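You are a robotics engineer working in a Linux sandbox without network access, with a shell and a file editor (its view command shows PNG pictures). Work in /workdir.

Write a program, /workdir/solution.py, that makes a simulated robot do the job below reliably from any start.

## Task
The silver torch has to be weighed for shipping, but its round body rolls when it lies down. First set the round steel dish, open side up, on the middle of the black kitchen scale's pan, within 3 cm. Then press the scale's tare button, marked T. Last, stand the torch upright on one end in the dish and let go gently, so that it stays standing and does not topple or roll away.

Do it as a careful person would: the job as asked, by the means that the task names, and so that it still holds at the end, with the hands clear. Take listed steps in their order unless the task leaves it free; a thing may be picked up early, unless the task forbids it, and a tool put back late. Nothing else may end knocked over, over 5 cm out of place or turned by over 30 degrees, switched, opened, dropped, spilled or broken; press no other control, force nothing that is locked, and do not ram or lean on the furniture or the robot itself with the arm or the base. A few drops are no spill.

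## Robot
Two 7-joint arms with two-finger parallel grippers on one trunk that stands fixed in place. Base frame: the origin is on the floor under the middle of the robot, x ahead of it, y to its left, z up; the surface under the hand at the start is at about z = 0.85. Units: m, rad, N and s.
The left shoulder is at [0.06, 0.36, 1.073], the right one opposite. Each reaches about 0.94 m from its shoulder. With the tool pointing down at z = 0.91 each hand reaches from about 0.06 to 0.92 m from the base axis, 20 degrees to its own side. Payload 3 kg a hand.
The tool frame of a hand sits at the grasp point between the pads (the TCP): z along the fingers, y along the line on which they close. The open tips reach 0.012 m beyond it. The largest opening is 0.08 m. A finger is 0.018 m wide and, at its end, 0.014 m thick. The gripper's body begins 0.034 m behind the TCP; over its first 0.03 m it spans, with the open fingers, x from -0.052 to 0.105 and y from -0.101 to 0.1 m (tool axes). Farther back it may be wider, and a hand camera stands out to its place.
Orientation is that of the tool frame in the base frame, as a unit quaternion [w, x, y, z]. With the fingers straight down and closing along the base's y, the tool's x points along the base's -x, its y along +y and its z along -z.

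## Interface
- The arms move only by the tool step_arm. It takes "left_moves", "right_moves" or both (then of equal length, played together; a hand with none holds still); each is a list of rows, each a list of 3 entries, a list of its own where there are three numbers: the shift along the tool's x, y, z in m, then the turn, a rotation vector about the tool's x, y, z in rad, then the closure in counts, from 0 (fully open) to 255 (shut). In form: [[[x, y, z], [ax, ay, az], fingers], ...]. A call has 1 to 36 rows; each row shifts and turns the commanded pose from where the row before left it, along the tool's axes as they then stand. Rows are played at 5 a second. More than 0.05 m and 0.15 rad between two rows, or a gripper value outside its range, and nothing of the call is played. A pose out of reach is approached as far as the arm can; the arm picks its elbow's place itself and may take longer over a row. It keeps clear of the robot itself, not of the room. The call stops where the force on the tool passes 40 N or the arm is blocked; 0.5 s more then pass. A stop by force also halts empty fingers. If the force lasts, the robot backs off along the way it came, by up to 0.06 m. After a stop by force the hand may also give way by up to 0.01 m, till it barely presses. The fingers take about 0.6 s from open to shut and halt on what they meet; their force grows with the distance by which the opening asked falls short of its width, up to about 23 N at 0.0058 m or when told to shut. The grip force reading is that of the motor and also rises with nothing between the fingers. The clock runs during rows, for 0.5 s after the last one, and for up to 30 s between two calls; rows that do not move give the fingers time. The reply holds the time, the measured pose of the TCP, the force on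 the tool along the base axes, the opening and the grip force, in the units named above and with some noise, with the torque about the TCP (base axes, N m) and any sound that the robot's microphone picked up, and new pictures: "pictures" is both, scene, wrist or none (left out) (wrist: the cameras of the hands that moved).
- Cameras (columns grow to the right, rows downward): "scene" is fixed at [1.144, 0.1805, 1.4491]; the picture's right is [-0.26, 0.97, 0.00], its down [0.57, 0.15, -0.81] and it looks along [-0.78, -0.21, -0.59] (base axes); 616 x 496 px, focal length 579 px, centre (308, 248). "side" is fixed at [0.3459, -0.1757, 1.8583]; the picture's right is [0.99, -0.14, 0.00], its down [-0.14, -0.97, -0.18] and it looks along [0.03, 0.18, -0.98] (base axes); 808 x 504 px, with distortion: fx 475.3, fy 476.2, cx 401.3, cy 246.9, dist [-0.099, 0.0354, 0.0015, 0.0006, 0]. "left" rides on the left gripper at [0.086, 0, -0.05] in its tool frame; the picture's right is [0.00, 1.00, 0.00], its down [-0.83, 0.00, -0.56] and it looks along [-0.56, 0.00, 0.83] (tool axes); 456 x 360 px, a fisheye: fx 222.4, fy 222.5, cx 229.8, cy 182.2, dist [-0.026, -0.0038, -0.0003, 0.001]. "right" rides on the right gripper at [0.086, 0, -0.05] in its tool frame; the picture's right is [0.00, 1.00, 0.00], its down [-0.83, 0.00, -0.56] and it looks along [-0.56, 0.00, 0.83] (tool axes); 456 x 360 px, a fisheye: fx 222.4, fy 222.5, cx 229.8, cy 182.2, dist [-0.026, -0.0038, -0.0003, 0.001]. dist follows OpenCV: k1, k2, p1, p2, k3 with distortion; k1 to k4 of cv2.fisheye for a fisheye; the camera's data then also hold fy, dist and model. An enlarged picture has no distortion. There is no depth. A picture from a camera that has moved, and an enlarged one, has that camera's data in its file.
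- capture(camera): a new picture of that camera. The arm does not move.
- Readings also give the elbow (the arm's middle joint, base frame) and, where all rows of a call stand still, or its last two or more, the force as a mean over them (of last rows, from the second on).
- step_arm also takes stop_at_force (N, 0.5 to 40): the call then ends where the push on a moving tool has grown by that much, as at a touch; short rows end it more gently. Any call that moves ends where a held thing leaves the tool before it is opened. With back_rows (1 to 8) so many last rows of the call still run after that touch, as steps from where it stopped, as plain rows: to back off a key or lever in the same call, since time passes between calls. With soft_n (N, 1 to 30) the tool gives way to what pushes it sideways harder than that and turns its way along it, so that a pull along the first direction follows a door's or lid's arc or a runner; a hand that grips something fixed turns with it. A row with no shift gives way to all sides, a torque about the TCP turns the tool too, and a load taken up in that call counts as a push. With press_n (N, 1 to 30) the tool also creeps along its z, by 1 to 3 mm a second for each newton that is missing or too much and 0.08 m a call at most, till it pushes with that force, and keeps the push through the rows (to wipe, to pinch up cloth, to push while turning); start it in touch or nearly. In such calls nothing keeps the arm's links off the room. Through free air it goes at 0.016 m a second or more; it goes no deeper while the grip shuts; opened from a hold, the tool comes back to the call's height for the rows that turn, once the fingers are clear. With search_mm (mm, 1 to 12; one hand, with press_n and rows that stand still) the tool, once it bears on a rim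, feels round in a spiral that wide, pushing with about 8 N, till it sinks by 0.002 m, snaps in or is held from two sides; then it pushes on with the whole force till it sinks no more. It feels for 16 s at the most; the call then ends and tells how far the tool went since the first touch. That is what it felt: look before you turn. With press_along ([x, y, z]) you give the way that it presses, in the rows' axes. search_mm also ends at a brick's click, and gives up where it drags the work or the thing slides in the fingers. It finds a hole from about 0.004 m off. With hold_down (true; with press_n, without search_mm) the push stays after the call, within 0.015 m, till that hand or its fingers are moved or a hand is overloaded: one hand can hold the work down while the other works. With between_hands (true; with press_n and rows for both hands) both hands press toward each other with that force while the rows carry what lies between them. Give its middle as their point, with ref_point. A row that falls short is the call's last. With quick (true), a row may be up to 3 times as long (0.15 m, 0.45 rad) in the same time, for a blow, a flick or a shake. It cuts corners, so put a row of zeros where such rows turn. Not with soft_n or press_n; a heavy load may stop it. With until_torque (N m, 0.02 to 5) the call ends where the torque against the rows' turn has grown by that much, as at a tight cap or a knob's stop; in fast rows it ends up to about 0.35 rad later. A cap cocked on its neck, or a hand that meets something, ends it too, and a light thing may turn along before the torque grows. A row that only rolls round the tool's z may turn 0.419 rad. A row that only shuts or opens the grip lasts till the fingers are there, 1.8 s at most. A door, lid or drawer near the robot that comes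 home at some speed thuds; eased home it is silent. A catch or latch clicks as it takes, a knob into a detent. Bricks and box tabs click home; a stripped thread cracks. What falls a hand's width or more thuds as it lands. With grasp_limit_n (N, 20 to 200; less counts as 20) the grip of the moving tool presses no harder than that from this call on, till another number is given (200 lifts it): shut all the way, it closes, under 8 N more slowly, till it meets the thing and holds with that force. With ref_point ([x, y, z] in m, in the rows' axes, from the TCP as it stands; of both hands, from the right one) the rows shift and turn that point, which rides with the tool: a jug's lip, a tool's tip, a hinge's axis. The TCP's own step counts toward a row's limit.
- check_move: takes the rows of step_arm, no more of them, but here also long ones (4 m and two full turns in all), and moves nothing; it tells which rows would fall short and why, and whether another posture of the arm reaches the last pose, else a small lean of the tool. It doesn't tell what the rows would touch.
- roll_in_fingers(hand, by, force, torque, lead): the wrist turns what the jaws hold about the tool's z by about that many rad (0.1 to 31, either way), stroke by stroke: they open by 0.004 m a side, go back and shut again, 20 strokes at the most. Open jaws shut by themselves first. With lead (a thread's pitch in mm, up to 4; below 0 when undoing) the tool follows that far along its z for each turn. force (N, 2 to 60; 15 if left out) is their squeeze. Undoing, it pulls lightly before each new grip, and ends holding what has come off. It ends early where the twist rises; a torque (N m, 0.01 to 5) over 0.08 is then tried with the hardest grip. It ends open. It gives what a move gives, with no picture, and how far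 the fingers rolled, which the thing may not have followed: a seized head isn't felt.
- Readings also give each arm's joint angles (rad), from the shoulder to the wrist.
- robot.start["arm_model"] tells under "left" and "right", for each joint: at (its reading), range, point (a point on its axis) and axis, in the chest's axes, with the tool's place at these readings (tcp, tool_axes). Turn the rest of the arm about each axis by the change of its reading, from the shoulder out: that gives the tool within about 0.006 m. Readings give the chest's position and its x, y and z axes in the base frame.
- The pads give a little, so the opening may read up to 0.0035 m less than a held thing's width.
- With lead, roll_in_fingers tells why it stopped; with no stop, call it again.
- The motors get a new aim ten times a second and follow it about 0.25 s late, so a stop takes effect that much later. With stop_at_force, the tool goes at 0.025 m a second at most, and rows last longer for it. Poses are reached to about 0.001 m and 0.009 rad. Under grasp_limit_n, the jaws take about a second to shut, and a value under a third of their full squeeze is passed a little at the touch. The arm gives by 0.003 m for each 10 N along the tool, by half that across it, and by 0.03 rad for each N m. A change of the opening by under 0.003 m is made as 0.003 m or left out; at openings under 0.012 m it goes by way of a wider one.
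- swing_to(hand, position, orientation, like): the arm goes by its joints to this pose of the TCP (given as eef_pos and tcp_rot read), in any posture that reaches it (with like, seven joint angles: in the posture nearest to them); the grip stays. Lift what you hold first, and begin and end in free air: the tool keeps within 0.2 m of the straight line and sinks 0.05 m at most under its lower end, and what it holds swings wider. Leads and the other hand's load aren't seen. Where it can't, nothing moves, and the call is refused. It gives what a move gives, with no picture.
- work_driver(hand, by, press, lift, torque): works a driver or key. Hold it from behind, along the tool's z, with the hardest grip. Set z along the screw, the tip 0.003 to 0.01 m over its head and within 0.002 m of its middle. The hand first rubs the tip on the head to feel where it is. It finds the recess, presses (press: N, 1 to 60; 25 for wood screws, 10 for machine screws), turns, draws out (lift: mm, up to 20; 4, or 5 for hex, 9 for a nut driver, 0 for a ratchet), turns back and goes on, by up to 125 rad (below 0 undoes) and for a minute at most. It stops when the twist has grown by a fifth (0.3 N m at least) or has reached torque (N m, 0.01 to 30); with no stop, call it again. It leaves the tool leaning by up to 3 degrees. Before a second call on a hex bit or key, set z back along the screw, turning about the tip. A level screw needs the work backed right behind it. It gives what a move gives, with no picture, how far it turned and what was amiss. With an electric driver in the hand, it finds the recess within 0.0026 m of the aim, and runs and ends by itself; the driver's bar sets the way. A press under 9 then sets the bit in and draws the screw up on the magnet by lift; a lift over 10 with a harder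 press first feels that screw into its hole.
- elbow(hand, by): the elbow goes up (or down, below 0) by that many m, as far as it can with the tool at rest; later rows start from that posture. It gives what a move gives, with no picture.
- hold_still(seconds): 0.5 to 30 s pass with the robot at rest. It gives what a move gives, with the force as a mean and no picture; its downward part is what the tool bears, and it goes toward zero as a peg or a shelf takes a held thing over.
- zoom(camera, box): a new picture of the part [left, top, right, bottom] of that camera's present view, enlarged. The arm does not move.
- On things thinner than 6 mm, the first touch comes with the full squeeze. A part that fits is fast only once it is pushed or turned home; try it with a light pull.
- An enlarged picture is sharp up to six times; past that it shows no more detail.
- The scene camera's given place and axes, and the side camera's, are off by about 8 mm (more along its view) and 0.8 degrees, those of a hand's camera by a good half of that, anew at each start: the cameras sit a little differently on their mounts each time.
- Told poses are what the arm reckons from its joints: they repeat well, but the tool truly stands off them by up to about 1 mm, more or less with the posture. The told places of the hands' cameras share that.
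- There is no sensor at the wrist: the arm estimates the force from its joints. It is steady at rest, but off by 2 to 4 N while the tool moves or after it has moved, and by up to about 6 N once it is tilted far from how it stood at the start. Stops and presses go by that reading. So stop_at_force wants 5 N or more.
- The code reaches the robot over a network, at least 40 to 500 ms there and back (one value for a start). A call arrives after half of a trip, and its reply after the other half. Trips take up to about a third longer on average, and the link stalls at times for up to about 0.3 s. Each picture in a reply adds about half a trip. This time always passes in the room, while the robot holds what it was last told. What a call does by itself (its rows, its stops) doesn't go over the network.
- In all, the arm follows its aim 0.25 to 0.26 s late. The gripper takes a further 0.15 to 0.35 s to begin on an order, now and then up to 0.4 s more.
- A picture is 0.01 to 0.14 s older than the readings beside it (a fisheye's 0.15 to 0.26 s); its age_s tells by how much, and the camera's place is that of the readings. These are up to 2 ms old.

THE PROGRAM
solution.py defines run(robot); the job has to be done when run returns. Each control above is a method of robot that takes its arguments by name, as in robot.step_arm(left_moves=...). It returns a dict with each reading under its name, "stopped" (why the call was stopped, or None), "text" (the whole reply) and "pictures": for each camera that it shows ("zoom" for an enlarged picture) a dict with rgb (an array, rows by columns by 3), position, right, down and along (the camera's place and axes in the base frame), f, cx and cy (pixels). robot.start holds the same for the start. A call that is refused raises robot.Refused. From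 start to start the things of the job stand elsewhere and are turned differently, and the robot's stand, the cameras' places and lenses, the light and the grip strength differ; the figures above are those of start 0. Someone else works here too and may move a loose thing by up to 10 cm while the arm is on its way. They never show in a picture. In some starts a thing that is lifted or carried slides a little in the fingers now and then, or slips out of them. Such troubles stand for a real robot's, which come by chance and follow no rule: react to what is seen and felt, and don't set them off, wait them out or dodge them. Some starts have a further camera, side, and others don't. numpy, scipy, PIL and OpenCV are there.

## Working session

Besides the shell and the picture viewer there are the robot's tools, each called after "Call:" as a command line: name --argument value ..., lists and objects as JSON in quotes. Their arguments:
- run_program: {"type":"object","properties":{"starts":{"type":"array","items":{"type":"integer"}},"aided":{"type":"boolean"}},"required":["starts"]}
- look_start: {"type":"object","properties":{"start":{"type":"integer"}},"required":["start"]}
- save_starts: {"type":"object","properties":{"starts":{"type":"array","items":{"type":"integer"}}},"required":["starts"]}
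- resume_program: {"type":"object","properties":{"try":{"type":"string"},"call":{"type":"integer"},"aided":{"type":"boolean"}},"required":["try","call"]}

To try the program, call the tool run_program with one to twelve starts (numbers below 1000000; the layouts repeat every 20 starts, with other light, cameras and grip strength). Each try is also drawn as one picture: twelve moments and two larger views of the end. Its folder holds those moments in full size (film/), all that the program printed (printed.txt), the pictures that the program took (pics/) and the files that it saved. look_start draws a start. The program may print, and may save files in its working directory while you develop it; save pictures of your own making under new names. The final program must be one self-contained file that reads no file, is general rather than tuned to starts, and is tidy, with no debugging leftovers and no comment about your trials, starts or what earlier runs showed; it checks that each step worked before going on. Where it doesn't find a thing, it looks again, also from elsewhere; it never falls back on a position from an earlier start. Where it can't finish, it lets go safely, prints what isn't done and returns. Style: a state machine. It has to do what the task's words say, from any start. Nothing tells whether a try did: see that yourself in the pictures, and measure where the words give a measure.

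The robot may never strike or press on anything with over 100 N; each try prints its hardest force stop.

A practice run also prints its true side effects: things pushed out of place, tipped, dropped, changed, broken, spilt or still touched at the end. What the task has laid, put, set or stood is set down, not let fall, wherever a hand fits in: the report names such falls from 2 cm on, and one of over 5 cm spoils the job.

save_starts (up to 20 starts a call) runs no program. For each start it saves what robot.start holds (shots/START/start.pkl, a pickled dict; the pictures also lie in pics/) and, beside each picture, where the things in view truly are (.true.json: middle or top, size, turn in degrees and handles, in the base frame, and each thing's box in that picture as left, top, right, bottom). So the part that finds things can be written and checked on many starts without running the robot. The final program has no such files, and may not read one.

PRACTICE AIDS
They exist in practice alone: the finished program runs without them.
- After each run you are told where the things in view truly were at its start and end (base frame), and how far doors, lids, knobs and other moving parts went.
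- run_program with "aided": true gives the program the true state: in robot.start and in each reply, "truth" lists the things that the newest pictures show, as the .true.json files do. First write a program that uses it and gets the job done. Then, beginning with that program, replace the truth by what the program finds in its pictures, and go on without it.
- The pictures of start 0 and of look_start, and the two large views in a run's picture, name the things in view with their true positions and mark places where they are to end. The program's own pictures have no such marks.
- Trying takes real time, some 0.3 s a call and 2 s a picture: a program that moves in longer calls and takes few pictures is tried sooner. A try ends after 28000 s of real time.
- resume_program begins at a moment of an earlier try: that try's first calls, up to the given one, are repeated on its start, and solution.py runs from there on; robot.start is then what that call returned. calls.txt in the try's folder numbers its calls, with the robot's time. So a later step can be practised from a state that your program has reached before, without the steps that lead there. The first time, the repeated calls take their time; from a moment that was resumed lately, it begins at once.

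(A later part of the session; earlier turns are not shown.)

```bash
cd /workdir/dev; cat src/a_base.py src/e_plan.py src/f_sight.py
```

```text
"""Set the steel dish on the kitchen scale, tare the scale, and stand the torch in the dish.

The things are found by fitting their outlines to the edges in the pictures. Arm moves are
rehearsed on a model of the arm against a map of what stands on the table. A state machine
(class Job) runs the steps, checks each one, and looks again when a thing has moved or slipped.

A pose is a 4 x 4 matrix in the base frame; most functions also take stacks of poses.
"""
import collections
import itertools

import cv2
import numpy as np
from scipy import ndimage
from scipy.spatial.transform import Rotation

TABLE = 0.85                              # height of the table top
AREA = ((0.16, 1.0), (-0.68, 0.68))       # x and y range in which things are sought
CELL = 0.01                               # step of the grids over that area
CRUISE = TABLE + 0.3                      # height at which empty hands travel


class Trouble(Exception):
    """A step did not go as planned."""


class Slip(Trouble):
    """The load has left the fingers."""


# ---------------------------------------------------------------------------- poses

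def pose(position=(0, 0, 0), turn=(0, 0, 0)):
    position, turn = np.broadcast_arrays(np.array(position, float), np.array(turn, float))
    result = np.tile(np.eye(4), position.shape[:-1] + (1, 1))
    result[..., :3, :3] = Rotation.from_rotvec(turn.reshape(-1, 3).copy()).as_matrix().reshape(
        turn.shape + (3,))
    result[..., :3, 3] = position
    return result


def shift(x=0.0, y=0.0, z=0.0):
    return pose(np.stack(np.broadcast_arrays(x, y, z), -1))


def turn(x=0.0, y=0.0, z=0.0):
    return pose(turn=np.stack(np.broadcast_arrays(x, y, z), -1))


def rotvec(poses):
    matrices = poses[..., :3, :3]
    return Rotation.from_matrix(matrices.reshape(-1, 3, 3)).as_rotvec().reshape(matrices.shape[:-1])


def place_of(poses):
    return poses[..., :3, 3]


def apply(poses, points):
    return points @ np.swapaxes(poses[..., :3, :3], -1, -2) + poses[..., None, :3, 3]


def placed(poses, balls):
    """Balls (x, y, z, radius) carried along by poses."""
    centres = apply(poses, balls[:, :3])
    return np.concatenate([centres, np.broadcast_to(balls[:, 3:], centres[..., :1].shape)], -1)


def at_height(poses, z):
    return shift(z=z - poses[..., 2, 3]) @ poses


def distance(a, b):
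    """Distance between two poses as seen from above."""
    return float(np.linalg.norm((place_of(a) - place_of(b))[:2]))


def near_to(a, b, length, angle):
    """Whether two poses differ by less than a length and an angle."""
    step = inverse(a) @ b
    return np.linalg.norm(place_of(step)) < length and np.linalg.norm(rotvec(step)) < angle


def heading(vector):
    return float(np.arctan2(vector[1], vector[0]))


def lean(of):
    """Angle between a pose's z axis and the vertical."""
    return float(np.arccos(np.clip(of[2, 2], -1, 1)))


def between(a, b, count):
    """count poses in even steps from a (left out) to b, along a new first axis."""
    a, b = np.broadcast_arrays(a, b)
    share = (np.arange(1, count + 1) / count).reshape((-1,) + (1,) * (a.ndim - 1))
    steps = a @ pose(turn=share * rotvec(inverse(a) @ b))
    steps[..., :3, 3] = place_of(a) + share * (place_of(b) - place_of(a))
    return steps


def divided(start, goals, stride, angle):
    """The path from start through the goals, in steps of no more than a length and an angle."""
    path = [start]
    for goal in goals:
        step = inverse(path[-1]) @ goal
        count = np.linalg.norm([place_of(step) / stride, rotvec(step) / angle], axis=1).max()
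        path += list(between(path[-1], goal, int(count) + 1))
    return path


inverse = np.linalg.inv
DOWN = turn(y=np.pi)                      # fingers straight down, camera towards the robot
HOVER, CLOSE = shift(z=-0.11), shift(z=-0.045)    # from a grip back to where the hand looks at it


# ---------------------------------------------------------------------------- the things
# An outline is a set of edge points with their tangents and contrasts. Seen from outside, it runs
# anticlockwise; a contrast of 1 says that it is brighter outside, -1 darker, and 0 says nothing.
# Besides its outline and its measures, a thing has:
#   SURE              the match from which on it counts as seen
#   DEPTH             how far to either side of an edge the contrast is read
#   METAL             points that have to look like bright metal
#   BALLS             its bulk, as rows of x, y, z and radius
#   RESTING, PROPPED  its attitudes on a flat top, and on the edge of something
#   HELD_WIDTH        the range of the opening while the fingers hold it
#   SLIPS, PLAY       its large and its small moves between the fingers, in the tool frame

def circle(radius, z, angles):
    """Points and tangents on a circle round the z axis."""
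    cos, sin = np.cos(angles), np.sin(angles)
    return (np.stack([radius * cos, radius * sin, z + 0 * cos], -1),
            np.stack([-sin, cos, 0 * cos], -1))


def polyline(corners, step, margin=0.0):
    """Points and tangents along straight lines, keeping a margin from the corners."""
    points, tangents = [], []
    for a, b in itertools.pairwise(np.array(corners, float)):
        length = np.linalg.norm(b - a)
        for along in np.arange(margin + step / 2, length - margin, step):
            points.append(a + (b - a) * along / length)
            tangents.append((b - a) / length)
    return np.array(points), np.array(tangents)


def rectangle(x, y, z):
    return [(x[i], y[j], z) for i, j in ((0, 0), (1, 0), (1, 1), (0, 1), (0, 0))]


def joined(*parts):
    """An outline from parts of the form (points, tangents, contrast)."""
    points, tangents, contrasts = zip(*parts)
    members = np.repeat(np.eye(len(parts)), [part.shape[-2] for part in points], axis=0)
    return np.concatenate(points, -2), np.concatenate(tangents, -2), members @ contrasts, members


def sight_radius(points, eyes, z):
    """How far from the z axis the lines from points to eyes pass the height z."""
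    sight = eyes[:, None] - points
    passing = points + sight * (z - points[..., 2:]) / np.maximum(sight[..., 2:], 1e-3)
    return np.linalg.norm(passing[..., :2], axis=-1)


class Dish:
    """Origin in the middle of its foot, z up."""
    NAME, DEPTH, SURE = "dish", 0.003, 0.42
    RIM, HEIGHT, FLOOR_RADIUS, FLOOR = 0.074, 0.042, 0.063, 0.014
    WALL_SLOPE = np.radians(18)
    HELD_WIDTH = (0.001, 0.012)
    ROUND = np.linspace(0, 2 * np.pi, 36, endpoint=False)
    EDGES = joined((*circle(RIM, HEIGHT, ROUND), 0), (*circle(FLOOR_RADIUS, FLOOR, ROUND), -1))
    BALLS = np.array([(*point, 0.021) for point in circle(0.055, 0.021, ROUND[::3])[0]])
    METAL = circle(0.035, FLOOR, ROUND[::6])[0]
    RESTING = pose()[None]
    PROPPED = turn(z=ROUND[::3]) @ shift(z=0.012) @ turn(y=0.2)

    @classmethod
    def outline(cls, eyes):
        """The outline as seen from each of the eyes (in the own frame), and which points show."""
        points = cls.EDGES[0]
        clear = sight_radius(points, eyes, cls.HEIGHT) < cls.RIM - 0.004
        return *cls.EDGES, clear | (points[:, 2] == cls.HEIGHT)


class HeldDish(Dish):
    """The dish in the fingers, where it may mirror anything: only its edges count."""
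    METAL, SURE = None, 0.5
    EDGES = joined((*circle(Dish.RIM, Dish.HEIGHT, Dish.ROUND), 0),
                   (*circle(Dish.FLOOR_RADIUS, Dish.FLOOR, Dish.ROUND), 0))
    PLAY = (0.006, 0.002, 0.004, 0.03, 0.12, 0.02)
    SLIPS = np.concatenate(turn(y=np.arange(-0.6, 0.61, 0.05)[:, None])
                           @ shift(z=np.arange(-0.008, 0.025, 0.002)))


class Scale:
    """Origin on the table under the middle of the pan, x away from the display."""
    NAME, DEPTH, SURE = "scale", 0.002, 0.5
    TOP = 0.018
    BODY = ((-0.128, 0.092), (-0.085, 0.085))
    DISPLAY = ((-0.1165, -0.0915), (-0.0305, 0.0305))
    BUTTON = (-0.104, -0.056, 0.021)
    EDGES = joined((*polyline(rectangle(*BODY, TOP), 0.014, 0.02), 1),
                   (*polyline(rectangle(*DISPLAY, TOP), 0.005, 0.002), -1))
    METAL = None
    BALLS = np.array([(x, y, 0, 0.04) for x in np.linspace(-0.095, 0.06, 5)
                      for y in (-0.05, 0, 0.05)])
    RESTING = turn(z=np.radians(np.arange(0, 360, 8)))
    PROPPED = None

    @classmethod
    def gap(cls, place, points):
        """How far points lie outside the scale's body."""
        low, high = np.transpose([*cls.BODY, (-1, cls.TOP)])
        local = apply(inverse(place), points)
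        beyond = np.maximum(low - local, local - high)
        return np.linalg.norm(np.maximum(beyond, 0), axis=-1) + np.minimum(beyond.max(-1), 0)

    @classmethod
    def outline(cls, eyes):
        return *cls.EDGES, True


class CoveredScale(Scale):
    """The scale with something lying on its display: only its sides and its ends count."""
    POINTS, TANGENTS = polyline(rectangle(*Scale.BODY, Scale.TOP), 0.014, 0.02)
    SIDES = abs(TANGENTS[:, 0]) > 0.5
    EDGES = joined((POINTS[SIDES], TANGENTS[SIDES], 1), (POINTS[~SIDES], TANGENTS[~SIDES], 1))


class Torch:
    """Origin in the middle of its axis, z from the wide head to the tail."""
    NAME, DEPTH, SURE = "torch", 0.0, 0.4
    HALF, HEAD, BARREL = 0.082, 0.0217, 0.0147
    HELD_WIDTH = (0.022, 0.036)
    PLAY = (0.002, 0.001, 0.005, 0.01, 0.04, 0)
    SLIPS = turn(y=np.arange(-0.3, 0.31, 0.05))
    UPRIGHT = 0.4                         # it cannot stand with more lean than this
    STATIONS = np.linspace(-0.078, 0.078, 18)
    RADII = np.interp(STATIONS, (-0.046, -0.021), (HEAD, BARREL))
    SLOPES = np.gradient(RADII, STATIONS)
    GROOVES = (-0.0655, -0.0585, -0.0515)
    BALLS = np.column_stack([0 * RADII, 0 * RADII, STATIONS, RADII])[1::3]
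    METAL = np.delete(circle(0.5 * RADII, STATIONS, 2.4 * np.arange(18))[0], (1, 2, 3, 7, 8), 0)
    LYING = shift(z=0.019) @ turn(y=np.radians(92.3))     # on head and tail, the tail towards x
    STANDING = shift(z=HALF)
    RESTING = np.array([*turn(z=Dish.ROUND) @ LYING, STANDING])
    TILTS = np.array([-0.42, -0.28, -0.14, 0.14, 0.28, 0.42])
    PROPPED = np.concatenate(turn(z=Dish.ROUND[:, None]) @ shift(z=0.018 + HALF * abs(TILTS))
                             @ turn(y=np.pi / 2 + TILTS))

    @classmethod
    def outline(cls, eyes):
        facing = np.arctan2(eyes[:, 1:2], eyes[:, :1])
        away = np.hypot(eyes[:, 1:2], eyes[:, :1]) + 1e-6
        graze = np.arccos(np.clip((cls.RADII + cls.SLOPES * (eyes[:, 2:] - cls.STATIONS)) / away,
                                  -1, 1))
        parts = []
        for side in (1, -1):
            points = circle(cls.RADII, cls.STATIONS, facing + side * graze)[0]
            tangents = circle(cls.SLOPES, 1.0, facing + side * graze)[0]
            parts += [(points[:, span], tangents[:, span], 0) for span in np.s_[:7, 7:]]
        arc = facing + np.linspace(-0.9, 0.9, 7)
        parts.append((*circle(cls.HEAD, np.repeat(cls.GROOVES, 5), np.tile(arc[:, 1:-1], 3)), 0))
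        for end, radius in ((-cls.HALF, cls.HEAD), (cls.HALF, cls.BARREL)):
            face_seen = eyes[:, 2:] / end > 1
            parts.append((*circle(radius - 0.001, end, arc + np.pi * face_seen), 0))
        return *joined(*parts), True


class HeldTorch:
    """The torch across the fingers, which their camera sees from its tail; in the torch's frame.

    Only moderate slips can be measured so: after a larger one, the outline is not found.
    """
    NAME, DEPTH, METAL, SURE = "torch", 0.0, None, 0.5
    PLAY = (0.003, 0.001, 0, 0, 0.03, 0.01)
    SLIPS = np.concatenate(turn(y=np.arange(-0.25, 0.26, 0.025)[:, None])
                           @ shift(x=np.arange(-0.03, 0.016, 0.002)))
    CAP = 0.014
    ARC = np.linspace(-1.5, 1.5, 24)
    STATIONS, SIDES = np.repeat(np.linspace(0.035, 0.078, 10), 2), np.tile((1, -1), 10)

    @classmethod
    def outline(cls, eyes):
        """The barrel's sides with as much of the head as shows beside them, and the tail's cap."""
        facing = np.arctan2(eyes[:, 1:2], eyes[:, :1])
        graze = np.arccos(np.minimum(Torch.BARREL / np.hypot(eyes[:, 1:2], eyes[:, :1]), 1))
        barrel = circle(Torch.BARREL, cls.STATIONS, facing + cls.SIDES * graze)[0]
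        body = np.concatenate([(barrel, np.broadcast_to((0, 0, 1), barrel.shape)),
                               circle(Torch.HEAD, -0.046, facing + cls.ARC)], 2)
        points, *rest = joined((*body, 0), (*circle(cls.CAP, Torch.HALF, facing + Dish.ROUND), 0))
        shown = (points[..., 2] > 0) | (sight_radius(points, eyes, Torch.HALF) > Torch.BARREL)
        return points, *rest, shown


class Fingers:
    """The open fingers as their own hand's camera sees them, in the tool frame."""
    DEPTH, METAL = 0.0, None
    BACK = ((9, 68, -32), (9, 68.5, -21.5), (9, 55.5, -5.5), (9, 55.5, 10), (9, 40, 10))    # mm
    PAD = ((9, 50.8, 10), (9, 50.8, -5.5), (-9, 50, -5.5))
    FRONT = ((-9, 42, -5.5), (-9, 50, -5.5), (-9, 57, -20.5))
    EDGES = joined(*[(*polyline(np.multiply(line, (1, side, 1)) / 1000, 0.002), dark * side)
                     for line, dark in ((BACK, 0), (PAD, -1), (FRONT, 0)) for side in (1, -1)])

    @classmethod
    def outline(cls, eyes):
        return *cls.EDGES, True


def spun_like(thing, place, other):
    """A round thing looks the same however it is spun about its axis: spin it to match other."""
    if thing is Scale:
        return place
    if thing is Torch and lean(place) > Torch.UPRIGHT:
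        other = Torch.LYING
    return place @ turn(z=heading((inverse(place) @ other)[:3, 0]))


def is_propped(thing, place):
    """Whether a pose is both tilted and raised, as when the thing lies on something's edge."""
    rest = min(thing.RESTING, key=lambda rest: abs(lean(rest) - lean(place)))
    return abs(lean(rest) - lean(place)) > 0.06 and place[2, 3] > TABLE + rest[2, 3] + 0.006


# ---------------------------------------------------------------------------- planning
# A task takes a thing from start to goal. Its opening is that of the fingers round the thing, held
# is the outline by which the grip is checked, and leg is the longest way between two checks. Its
# family is a function that turns rows of numbers between -1 and 1 into the grips (the tool's pose
# in the thing's frame) and the ways (the thing's poses) of as many routes.

Task = collections.namedtuple("Task", "thing start goal opening held leg family")
Plan = collections.namedtuple("Plan", "cost hand joints grip way")

STRETCHED = 0.47                          # the elbow's angle at the arm's longest reach
ACROSS = turn(y=-np.pi / 2) @ turn(x=np.pi)       # down on a lying torch, camera towards its tail
UPENDING_GRIP = shift(x=-0.001, z=0.015) @ ACROSS @ turn(y=-0.14)
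WIDE, NARROW = 0.062, 0.042               # openings for the torch


def level_carry(start, goal, rise, numbers):
    """Ways that do not tilt a thing: up, round a detour and down from rise above the goal."""
    lift, detour, yaw = numbers
    height = max(start[2, 3] + 0.03, goal[2, 3] + rise) + 0.08 * np.maximum(lift, 0)
    a, b = place_of(start), place_of(goal)
    halfway, turned = turn(z=np.multiply.outer([0.5, 1], yaw)) @ pose(turn=rotvec(goal))
    middle = pose((a + b) / 2 + detour[:, None] * np.cross(b - a, (0, 0, 0.5))) @ halfway
    way = [at_height(step, height) for step in (start, middle, pose(b) @ turned)]
    return way + [shift(z=rise) @ pose(b) @ turned]


def dish_task(start, pan):
    """The dish is pinched by its sloping wall, anywhere round it and either way round."""
    goal = spun_like(Dish, pan, start)

    def family(numbers):
        where, flipped = numbers[:2]
        grips = (turn(z=np.pi * where) @ shift(y=0.066, z=0.031) @ turn(x=-Dish.WALL_SLOPE) @ DOWN
                 @ turn(z=np.pi * (flipped > 0)))
        return grips, level_carry(start, goal, 0.025, numbers[2:5])
    return Task(Dish, start, goal, 0.04, HeldDish, 0.04, family)


def button_task(scale):
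    """The button is pressed straight down with shut fingers, and the hand turned any way."""
    def family(numbers):
        return shift(*Scale.BUTTON) @ turn(z=np.pi * numbers[0]) @ shift(z=0.012) @ DOWN, []
    return Task(Scale, scale, None, 0.0, None, None, family)


def standing_task(start, spot):
    """A torch that stands on its head is taken from above by its tail."""
    goal = spun_like(Torch, spot @ Torch.STANDING, start)

    def family(numbers):
        grips = turn(z=np.pi * numbers[0]) @ shift(z=Torch.HALF - 0.018) @ DOWN
        return grips, level_carry(start, goal, 0.05, numbers[1:4])
    return Task(Torch, start, goal, WIDE, Torch, 0.12, family)


def upending_task(start, spot):
    """A lying torch is taken across its barrel, turned low over the table, and upended there."""
    goal = spot @ Torch.STANDING

    def family(numbers):
        lift, bearing, radius, facing, way_round = numbers[:5]
        height = start[2, 3] + 0.04 + 0.08 * np.maximum(lift, 0)
        bearing = heading(-place_of(goal)) + 1.2 * bearing
        stage = pose(place_of(goal)) @ turn(z=bearing) @ shift(x=0.23 + 0.06 * radius)
        a, b = place_of(start), place_of(stage)
        tail, facing = heading(start[:3, 2]), 2.0 * facing
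        swivel = (facing - tail) % (2 * np.pi) - 2 * np.pi * (way_round > 0)
        way = [at_height(start, height)]
        way += [at_height(pose(a + min(1.5 * share, 1) * (b - a)), height)
                @ turn(z=tail + share * swivel) @ turn(y=np.pi / 2) for share in (1 / 3, 2 / 3, 1)]
        above = shift(z=0.05) @ pose(place_of(goal)) @ turn(z=facing)
        upright = np.maximum(height + 0.09, above[:, 2, 3])
        way += [at_height(pose(b) @ turn(z=facing), upright), above]
        return np.tile(UPENDING_GRIP, (len(lift), 1, 1)), way
    return Task(Torch, start, goal, WIDE, HeldTorch, 0.12, family)


def freeing_task(start, spot):
    """A torch that lies hemmed in is taken wherever the hand fits, and laid down in the open."""
    goal = spot @ turn(z=heading(start[:3, 2])) @ Torch.LYING

    def family(numbers):
        along, flipped, pitch, roll = numbers[:4]
        along = (1 + along) * np.where(flipped > 0, 0.015, 0.035) - 0.01
        grips = (shift(z=along) @ turn(z=0.35 * roll) @ ACROSS @ turn(z=np.pi * (flipped > 0))
                 @ turn(y=0.2 + 0.3 * pitch) @ shift(z=-0.004))
        return grips, level_carry(start, goal, 0.02, numbers[4:7])
    return Task(Torch, start, goal, NARROW, None, 0.12, family)


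def excess(values, limit):
    """Cost of falling below a limit: 0 above it, 1 at zero, growing on below."""
    return (np.maximum(limit - values, 0) / limit) ** 2


def tool_route(task, grips, way):
    """The tool's poses: down to the thing, along its way to the goal, and away again."""
    taken = task.start @ grips
    route = [at_height(taken @ HOVER, CRUISE), taken @ HOVER, taken]
    if way:
        left = at_height(way[-1], task.goal[2, 3]) @ grips
        route += [*(step @ grips for step in way), left, left @ HOVER]
        route.append(at_height(route[-1], CRUISE))
    return route


def rehearse(hand, task, grips, way, posture, obstacles):
    """Play routes on the arm's model; returns their costs and the postures that they begin in."""
    model, route = hand.model, tool_route(task, grips, way)
    seeds = np.tile(model.zero, (len(grips), 1))
    seeds[:, [0, 2, 6]] += np.column_stack([posture[0], -posture[0], 3 * posture[1]])
    first = joints = model.approach(np.clip(seeds, model.low, model.high), route[0], 16)[0]

    def crowding(balls, sharpness=2):
        gaps = obstacles.gaps(balls)
        return (excess(gaps, 0.025) + sharpness * np.minimum(excess(gaps, 0.005), 9)).sum(1)

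    cost = 0.3 * np.abs(first - hand.joints).sum(1)
    for step in np.linspace(hand.joints, first, 5)[1:]:
        cost += crowding(model.balls(step, 0.08))
    for leg, (a, b) in enumerate(itertools.pairwise(route)):
        carrying = 2 <= leg < len(route) - 3
        for tool in between(a, b, 5):
            before, (joints, error) = joints, model.approach(joints, tool, 3)
            change = np.abs(joints - before)
            margins = np.minimum(joints - model.low, model.high - joints)
            cost += (1000 * np.maximum(error - 0.003, 0) + 0.2 * change.sum(1)
                     + (change.max(1) / 0.6) ** 4 + 3 * excess(margins, 0.2).sum(1)
                     + 2 * excess(joints[:, 3] - STRETCHED, 0.5)
                     + crowding(model.balls(joints, 0.02 if carrying else task.opening)))
            if carrying:
                held = tool @ inverse(grips)
                cost += (crowding(placed(held, task.thing.BALLS), 0) + 3 * (held[:, 2, 3] - TABLE)
                         + excess(obstacles.margins(place_of(held)), 0.12) @ (1, 0.5))
    return cost, first


def best_plan(hand, task, obstacles, setbacks):
    """The cheapest route of a task: found by trying many, and then varying the best ones.

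    With each setback the choice is swayed further by chance, so that a bad route is not repeated.
    """
    random = np.random.default_rng(setbacks)
    numbers = random.uniform(-1, 1, (9, 800))
    sway = min(setbacks, 4) * hand.model.sign * random.normal(size=len(numbers))
    for spread in (0.25, 0.15, 0.07, 0):
        grips, way = task.family(numbers[2:])
        cost, joints = rehearse(hand, task, grips, way, numbers[:2], obstacles)
        cost += sway @ numbers
        order = np.argsort(cost)
        varied = np.tile(numbers[:, order[:12]], 12)
        varied[:, 12:] += spread * random.normal(size=varied[:, 12:].shape)
        numbers = np.clip(varied, -1, 1)
    best = order[0]
    return Plan(cost[best], hand, joints[best], grips[best], [step[best] for step in way])


# ---------------------------------------------------------------------------- finding the things

class Sight:
    """Takes the pictures, and keeps the map and the places of the things."""
    FLAT = (0.005, 0.005, 0, 0, 0, 0.06)              # spreads for refine()
    FREE = (0.005, 0.005, 0.006, 0.08, 0.08, 0.06)
    CERTAIN = 0.1                                     # so far over SURE, a match ends the search
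    UNLIKELY = 0.07                                   # taken off the match of a propped-up pose

    def __init__(self, robot, hands):
        self.robot, self.hands = robot, hands
        self.room, self.places = Room(), {}
        self.anchors = {}                 # where things were last seen for certain, or let go
        for hand in hands:
            self.room.carve(self._wide_view(hand, robot.start["pictures"][hand.side]))

    def _arms(self):
        return np.vstack([hand.balls() for hand in self.hands])

    def _capture(self, camera):
        return self.robot.capture(camera=camera)["pictures"][camera]

    def _view(self, hand, picture):
        return View(picture, self._arms(), hand.pose @ hand.mount[1] @ inverse(hand.pose))

    def _wide_view(self, hand, picture):
        if hand.width > 0.079:
            hand.mount = best_of([hand.mount, mount_correction(picture, hand.pose)])
        return self._view(hand, picture)

    def look(self, hand):
        return self._wide_view(hand, self._capture(hand.side))

    def overview(self):
        """The views of both hands, by hand. They and the scene camera's also improve the map."""
        views = {hand: self.look(hand) for hand in self.hands}
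        for view in views.values():
            self.room.carve(view)
        self.room.carve(View(self._capture("scene"), self._arms()), doubt=0.02)
        return views

    def enlarge(self, views, points, radius):
        """An enlarged picture round some points, from the hand that sees them best."""
        point = points.mean(0)
        ring = point + circle(radius, 0, Dish.ROUND)[0]

        def merit(hand):
            view = views[hand]
            inner, outer = (view.sees(at, view.project(at)).mean() for at in (points, ring))
            return inner ** 3 * outer / np.linalg.norm(point - view.eye)

        hand = max(views, key=merit)
        view = views[hand]
        half = np.clip(radius * view.camera["f"] / np.linalg.norm(point - view.eye), 25, 150)
        centre = np.clip(view.project(point), half, np.array(view.rgb.shape[1::-1]) - half)
        box = [int(value) for value in (*(centre - half), *(centre + half))]
        return self._view(hand, self.robot.zoom(camera=hand.side, box=box)["pictures"]["zoom"])

    def _spots(self, thing, near, radius):
        """Points on the table, scale or dish at which the thing might rest: round a pose or all."""
        grid = table_grid()
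        if near is None:
            spots = grid[self.room.relief()[0]]
        else:
            spots = grid[np.linalg.norm(grid[..., :2] - place_of(near)[:2], axis=-1) < radius]
        if thing is not Scale:
            spots[Scale.gap(self.places[Scale], spots) < 0, 2] += Scale.TOP
        if thing is Torch:
            dish = place_of(self.places[Dish])
            inside = np.linalg.norm(spots[:, :2] - dish[:2], axis=1) < Dish.FLOOR_RADIUS
            spots[inside, 2] = dish[2] + Dish.FLOOR
        return pose(spots)

    def _best_fit(self, thing, view, near, radius):
        """The best match and pose of the thing round a pose: at rest, or else propped up."""
        views, spots = [view], self._spots(thing, near, radius)[:, None]
        score, place = search(thing, spots @ thing.RESTING, views, self.FLAT)[0]
        print("fit", thing.NAME, round(score, 2), np.round(place_of(place), 3), round(lean(place), 2)) #DEV
        if score < thing.SURE + self.CERTAIN and thing.PROPPED is not None:
            fits = [refine(thing, start, views, self.FREE) for start in (place, near)]
            fits += search(thing, spots @ thing.PROPPED, views, self.FREE, 2)
            fits = [(fit[0] - self.UNLIKELY, fit[1]) for fit in fits if is_propped(thing, fit[1])]
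            for f in fits: print("loose", thing.NAME, round(f[0], 2), np.round(place_of(f[1]), 3), round(lean(f[1]), 2)) #DEV
            score, place = best_of([(score, place), *fits])
        return score, spun_like(thing, place, near)

    def _recheck(self, shape, view, expected):
        """The fit where the thing is expected; the closer it is, the more it counts."""
        score, place = refine(shape, expected, [view], np.multiply(self.FLAT, 0.5))
        print("recheck", shape.NAME, round(score, 2), np.round(place_of(place) - place_of(expected), 3)) #DEV
        return score + self.CERTAIN * max(1 - (distance(place, expected) / 0.012) ** 2, 0), place

    def _certain(self, thing, fits):
        return best_of(fits)[0] > thing.SURE + self.CERTAIN

    def _accept(self, thing, fits, leeway=0.0):
        score, place = best_of(fits)
        if score < thing.SURE - leeway:
            raise Trouble(f"the {thing.NAME} was not found")
        self.places[thing] = place
        if self._certain(thing, fits):
            self.anchors[thing] = place

    def _candidates(self, thing, views):
        """Where the thing was last, then the likeliest places round there, then anywhere."""
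        known = [places[thing] for places in (self.anchors, self.places) if thing in places]
        yield from known
        for near, count in [(place, 2) for place in known[:1]] + [(None, 6)]:
            poses = self._spots(thing, near, 0.15)[:, None] @ thing.RESTING
            yield from (fit[1] for fit in search(thing, poses, views, self.FLAT, count, (3, 0.06)))

    def find(self, thing, views, leeway=0.0):
        """Search the table, and judge each candidate in an enlarged picture. views: by hand."""
        fits = []
        for place in self._candidates(thing, list(views.values())):
            enlarged = self.enlarge(views, apply(place, thing.BALLS[:, :3]), 0.14)
            fits.append(self._best_fit(thing, enlarged, place, 0.06))
            if place is self.anchors.get(thing) and not self._certain(thing, fits):
                shape = CoveredScale if thing is Scale else thing
                fits.append(self._recheck(shape, enlarged, place))
            if self._certain(thing, fits):
                break
        first_sight = thing not in self.places
        self._accept(thing, fits, leeway)
        if first_sight:
            self.room.exempt(placed(self.places[thing], thing.BALLS))

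    def track(self, thing, hand, radius):
        """See from close by where exactly the thing is now."""
        before = self.places[thing]

        def fits_in(view):
            return [self._best_fit(thing, view, before, radius), self._recheck(thing, view, before)]

        view = self.look(hand)
        fits = fits_in(view)
        if not self._certain(thing, fits):
            fits += fits_in(self.enlarge({hand: view}, place_of(before)[None], 0.09))
        self._accept(thing, fits)

    def display_shows_zero(self, views):
        """Whether the display reads "0 g": the weight of any of the things takes more digits."""
        scale = self.places[Scale]
        corners = apply(scale, np.array(rectangle(*Scale.DISPLAY, Scale.TOP)[1:]))
        return count_glyphs(self.enlarge(views, corners, 0.05), scale) == len("0g")

    def grip_on(self, shape, hand, grip):
        """The hand's grip on what it holds, which may have slid or swung in the fingers."""
        views, tools = [self.look(hand)], hand.pose @ shape.SLIPS
        tool = tools[match(shape, tools @ inverse(grip), views, 0.002).argmax()]
        score, seen = refine(shape, tool @ inverse(grip), views, shape.PLAY, tool)
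        unmoved = match(shape, hand.pose @ inverse(grip), views, 0.0015)
        print("held", round(score, 2), round(float(unmoved), 2), place_of(inverse(hand.pose) @ seen).round(4), rotvec(inverse(hand.pose) @ seen @ grip).round(2)) #DEV
        if score > max(shape.SURE, unmoved + 0.05):
            return inverse(seen) @ hand.pose
        if unmoved < 0.6 * shape.SURE:
            raise Trouble(f"the {shape.NAME} is no longer seen to lie well in the fingers")
        return grip
```

```bash
cd /workdir; head -120 runs/029_start4906/detail.txt; cat runs/029_start4906/calls.txt | sed -n 60,130p
```

```text
[0] -- survey
[6] fit scale 0.71 [0.735 0.124 0.85 ] 0.0
[7] fit dish 0.72 [0.435 0.142 0.85 ] 0.0
[8] fit torch 0.69 [ 0.475 -0.299  0.869] 1.61
[8] -- choose
[8] -- approach
[8] plan [np.float64(45.9), np.float64(46.4)] [ 0.  -0.2  0.2  2.1  0.3  1.4 -0.6] [0.048 0.045 0.031] [(0.59, 0.28, 0.95, 23), (0.73, 0.12, 0.95, 38), (0.73, 0.12, 0.89, 38)]
[11] -- close_in
[13] fit dish 0.64 [0.436 0.142 0.85 ] 0.0
[13] recheck dish 0.65 [0. 0. 0.]
[16] fit dish 0.73 [0.435 0.145 0.85 ] 0.0
[16] recheck dish 0.73 [-0.001  0.002  0.   ]
[16] -- take
[18] -- carry
[20] held 0.83 0.68 [ 0.0057 -0.0535  0.048 ] [-0.03 -0.04  0.05]
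[22] held 0.88 0.78 [ 0.0059 -0.0542  0.0508] [-0.    0.    0.01]
[24] held 0.84 0.9 [ 0.006 -0.054  0.05 ] [ 0.    0.01 -0.  ]
[26] held 0.84 0.89 [ 0.0057 -0.0546  0.051 ] [0.   0.01 0.01]
[28] held 0.82 0.86 [ 0.0061 -0.0527  0.0507] [ 0.01 -0.   -0.06]
[30] held 0.84 0.88 [ 0.006  -0.0536  0.0501] [ 0.  0. -0.]
[32] held 0.84 0.89 [ 0.0057 -0.0537  0.0508] [ 0.   -0.   -0.01]
[34] held 0.87 0.89 [ 0.0067 -0.0521  0.0495] [ 0.    0.01 -0.01]
[36] held 0.9 0.87 [ 0.007  -0.0519  0.0501] [0.   0.03 0.03]
[38] held 0.85 0.87 [ 0.0068 -0.0517  0.0491] [-0.    0.01  0.  ]
[40] held 0.88 0.88 [ 0.0067 -0.0524  0.0489] [-0.01  0.02  0.02]
[42] held 0.87 0.88 [ 0.0066 -0.0523  0.0493] [-0.    0.02  0.03]
[44] held 0.86 0.88 [ 0.0065 -0.0527  0.0494] [0.   0.01 0.  ]
[46] held 0.83 0.88 [ 0.0061 -0.0526  0.0497] [0.   0.01 0.  ]
[48] held 0.87 0.86 [ 0.0057 -0.0521  0.0499] [0.   0.01 0.01]
[50] held 0.86 0.88 [ 0.0065 -0.0523  0.0494] [0.   0.02 0.02]
[52] held 0.84 0.82 [ 0.0062 -0.0521  0.0503] [0.01 0.01 0.01]
[52] -- align
[54] held 0.85 0.87 [ 0.006  -0.0524  0.0496] [ 0.01  0.01 -0.  ]
[54] -- set_down
[56] held 0.87 0.88 [ 0.0064 -0.0523  0.0493] [0.01 0.02 0.03]
[56] touch 0.0018 0.008
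[56] -- release
[57] -- survey
[66] fit scale 0.68 [0.734 0.125 0.85 ] 0.0
[67] fit dish 0.6 [0.745 0.115 0.868] 0.0
[68] fit torch 0.71 [ 0.474 -0.299  0.869] 1.61
[68] -- choose
[68] -- approach
[68] plan [np.float64(4.8), np.float64(4.9)] [ 0.4  0.3  0.1  1.5 -0.   1.4 -2.1] [-0.104 -0.056  0.033] []
[71] -- close_in
[73] fit scale 0.77 [0.73 0.13 0.85] 0.0
[73] recheck scale 0.77 [-0.004  0.006  0.   ]
[76] fit scale 0.68 [0.73 0.13 0.85] 0.0
[76] recheck scale 0.68 [-0.001  0.001  0.   ]
[76] -- press
[78] press 0.8821 True
[78] -- survey
[87] fit scale 0.68 [0.734 0.125 0.85 ] 0.0
[88] fit dish 0.59 [0.745 0.115 0.868] 0.0
[89] fit torch 0.66 [ 0.474 -0.299  0.869] 1.61
[90] -- choose
[90] gap 0.0054 [ 0.49 -0.19  0.85]
[90] -- approach
[90] plan [np.float64(649.6), np.float64(24.7)] [ 0.3 -0.3 -0.2  2.1  0.1  1.4 -2.3] [-0.001  0.     0.015] [(0.47, 0.18, 0.92, -32), (0.47, 0.18, 1.01, -32), (0.74, 0.12, 1.01, -32)]
[93] -- close_in
[95] fit torch 0.6 [ 0.483 -0.303  0.869] 1.61
[95] recheck torch 0.6 [ 0.008 -0.005  0.   ]
[98] fit torch 0.6 [ 0.482 -0.303  0.869] 1.61
[98] recheck torch 0.6 [-0.     0.001  0.   ]
[98] -- take
[100] -- carry
[102] held 0.66 0.63 [-0.0154  0.0001  0.0032] [ 0.    0.01 -0.  ]
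[104] held 0.72 0.76 [-0.0152 -0.0001  0.0031] [ 0. -0. -0.]
[106] held 0.72 0.69 [-0.0157 -0.0002  0.0031] [ 0. -0. -0.]
[108] held 0.75 0.64 [-0.0159 -0.      0.0031] [-0.  0. -0.]
[110] held 0.69 0.72 [-0.0161 -0.0004  0.0031] [-0. -0.  0.]
[112] held 0.72 0.76 [-0.0159 -0.0003  0.0032] [0. 0. 0.]
[114] held 0.68 0.69 [-0.0157  0.0002  0.0031] [-0. -0.  0.]
[116] held 0.68 0.7 [-0.016  -0.0004  0.003 ] [-0.   -0.    0.01]
[118] held 0.79 0.78 [-0.0154  0.0003  0.0029] [ 0.   -0.01 -0.  ]
[125] Injected 0.0293
[126] held 0.4 0.14 [-0.0136  0.0009  0.0053] [-0.    0.16 -0.03]
[126] Setback in carry: the torch is no longer seen to lie well in the fingers
[126] -- recover
[127] Setback in recover: stopped in row 9 (right hand): the force on the tool passed its limit at 43 N (the readings are from after the stop); the commanded pose is now the measured one
[127] -- recover
[128] Setback in recover: stopped in row 5 (right hand): the force on the tool passed its limit at 42 N (the readings are from after the stop); the commanded pose is now the measured one
[128] -- recover
[129] Setback in recover: stopped in row 3 (right hand): the force on the tool passed its limit at 43 N (the readings are from after the stop); the commanded pose is now the measured one
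[129] -- recover
[130] Setback in recover: stopped in row 3 (right hand): the force on the tool passed its limit at 56 N (the readings are from after the stop); the commanded pose is now the measured one
[130] -- recover
[131] Setback in recover: stopped in row 3 (right hand): the force on the tool passed its limit at 55 N (the readings are from after the stop); the commanded pose is now the measured one
[131] -- recover
[132] Setback in recover: stopped in row 3 (right hand): the force on the tool passed its limit at 63 N (the readings are from after the stop); the commanded pose is now the measured one
[132] -- recover
[133] Setback in recover: stopped in row 3 (right hand): the force on the tool passed its limit at 58 N (the readings are from after the stop); the commanded pose is now the measured one
[133] -- recover
[134] Setback in recover: stopped in row 3 (right hand): the force on the tool passed its limit at 56 N (the readings are from after the stop); the commanded pose is now the measured one
[134] -- recover
[135] Setback in recover: stopped in row 3 (right hand): the force on the tool passed its limit at 52 N (the readings are from after the stop); the commanded pose is now the measured one
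[135] -- recover
[136] Setback in recover: stopped in row 3 (right hand): the force on the tool passed its limit at 55 N (the readings are from after the stop); the commanded pose is now the measured one
[136] -- recover
[137] Setback in recover: stopped in row 3 (right hand): the force on the tool passed its limit at 60 N (the readings are from after the stop); the commanded pose is now the measured one
[137] -- recover
[138] Setback in recover: stopped in row 3 (right hand): the force on the tool passed its limit at 52 N (the readings are from after the stop); the commanded pose is now the measured one
[138] -- recover
[139] Setback in recover: stopped in row 3 (right hand): the force on the tool passed its limit at 52 N (the readings are from after the stop); the commanded pose is now the measured one
[139] -- recover
[140] Setback in recover: stopped in row 3 (right hand): the force on the tool passed its limit at 54 N (the readings are from after the stop); the commanded pose is now the measured one
[140] -- recover
[141] Setback in recover: stopped in row 3 (right hand): the force on the tool passed its limit at 59 N (the readings are from after the stop); the commanded pose is now the measured one
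[141] -- recover
[142] Setback in recover: stopped in row 3 (right hand): the force on the tool passed its limit at 54 N (the readings are from after the stop); the commanded pose is now the measured one
[142] -- recover
[143] Setback in recover: stopped in row 3 (right hand): the force on the tool passed its limit at 64 N (the readings are from after the stop); the commanded pose is now the measured one
[143] -- recover
[144] Setback in recover: stopped in row 4 (right hand): the force on the tool passed its limit at 45 N (the readings are from after the stop); the commanded pose is now the measured one
[144] -- recover
[145] Setback in recover: the load has slipped out of the fingers
[145] -- recover
[146] -- survey
[155] fit scale 0.68 [0.728 0.128 0.85 ] 0.0
[156] fit dish 0.7 [0.738 0.119 0.868] 0.0
60 87.3 s swing_to
61 88.7 s step_arm
62 91.0 s swing_to
63 91.2 s capture
64 91.6 s capture
65 92.2 s capture
66 92.5 s zoom
67 93.1 s zoom
68 93.6 s zoom
69 97.2 s swing_to
70 101.2 s swing_to
71 101.4 s check_move
72 102.9 s step_arm
73 103.1 s capture
74 105.5 s step_arm
75 106.6 s step_arm
76 106.8 s capture
77 110.5 s step_arm
78 114.4 s step_arm
79 115.8 s step_arm
80 117.7 s step_arm
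81 121.8 s swing_to
82 123.2 s step_arm
83 125.6 s swing_to
84 125.8 s capture
85 126.3 s capture
86 126.9 s capture
87 127.2 s zoom
88 127.8 s zoom
89 128.3 s zoom
90 128.9 s zoom
91 134.2 s swing_to
92 138.6 s swing_to
93 138.9 s check_move
94 140.7 s step_arm
95 140.9 s capture
96 143.7 s step_arm
97 144.8 s step_arm
98 145.0 s capture
99 148.3 s step_arm
100 150.2 s step_arm
101 151.3 s step_arm
102 151.6 s capture
103 153.1 s step_arm
104 153.3 s capture
105 154.8 s step_arm
106 155.0 s capture
107 156.5 s step_arm
108 156.7 s capture
109 158.2 s step_arm
110 158.4 s capture
111 159.9 s step_arm
112 160.1 s capture
113 161.6 s step_arm
114 161.8 s capture
115 162.9 s step_arm
116 163.1 s capture
117 165.3 s step_arm
118 165.5 s capture
119 167.6 s step_arm
120 169.1 s step_arm
121 172.5 s step_arm
122 173.8 s step_arm
123 175.4 s step_arm
124 177.1 s step_arm
125 179.0 s step_arm
126 179.3 s capture
127 181.9 s step_arm
128 183.5 s step_arm
129 184.8 s step_arm
130 186.1 s step_arm
```

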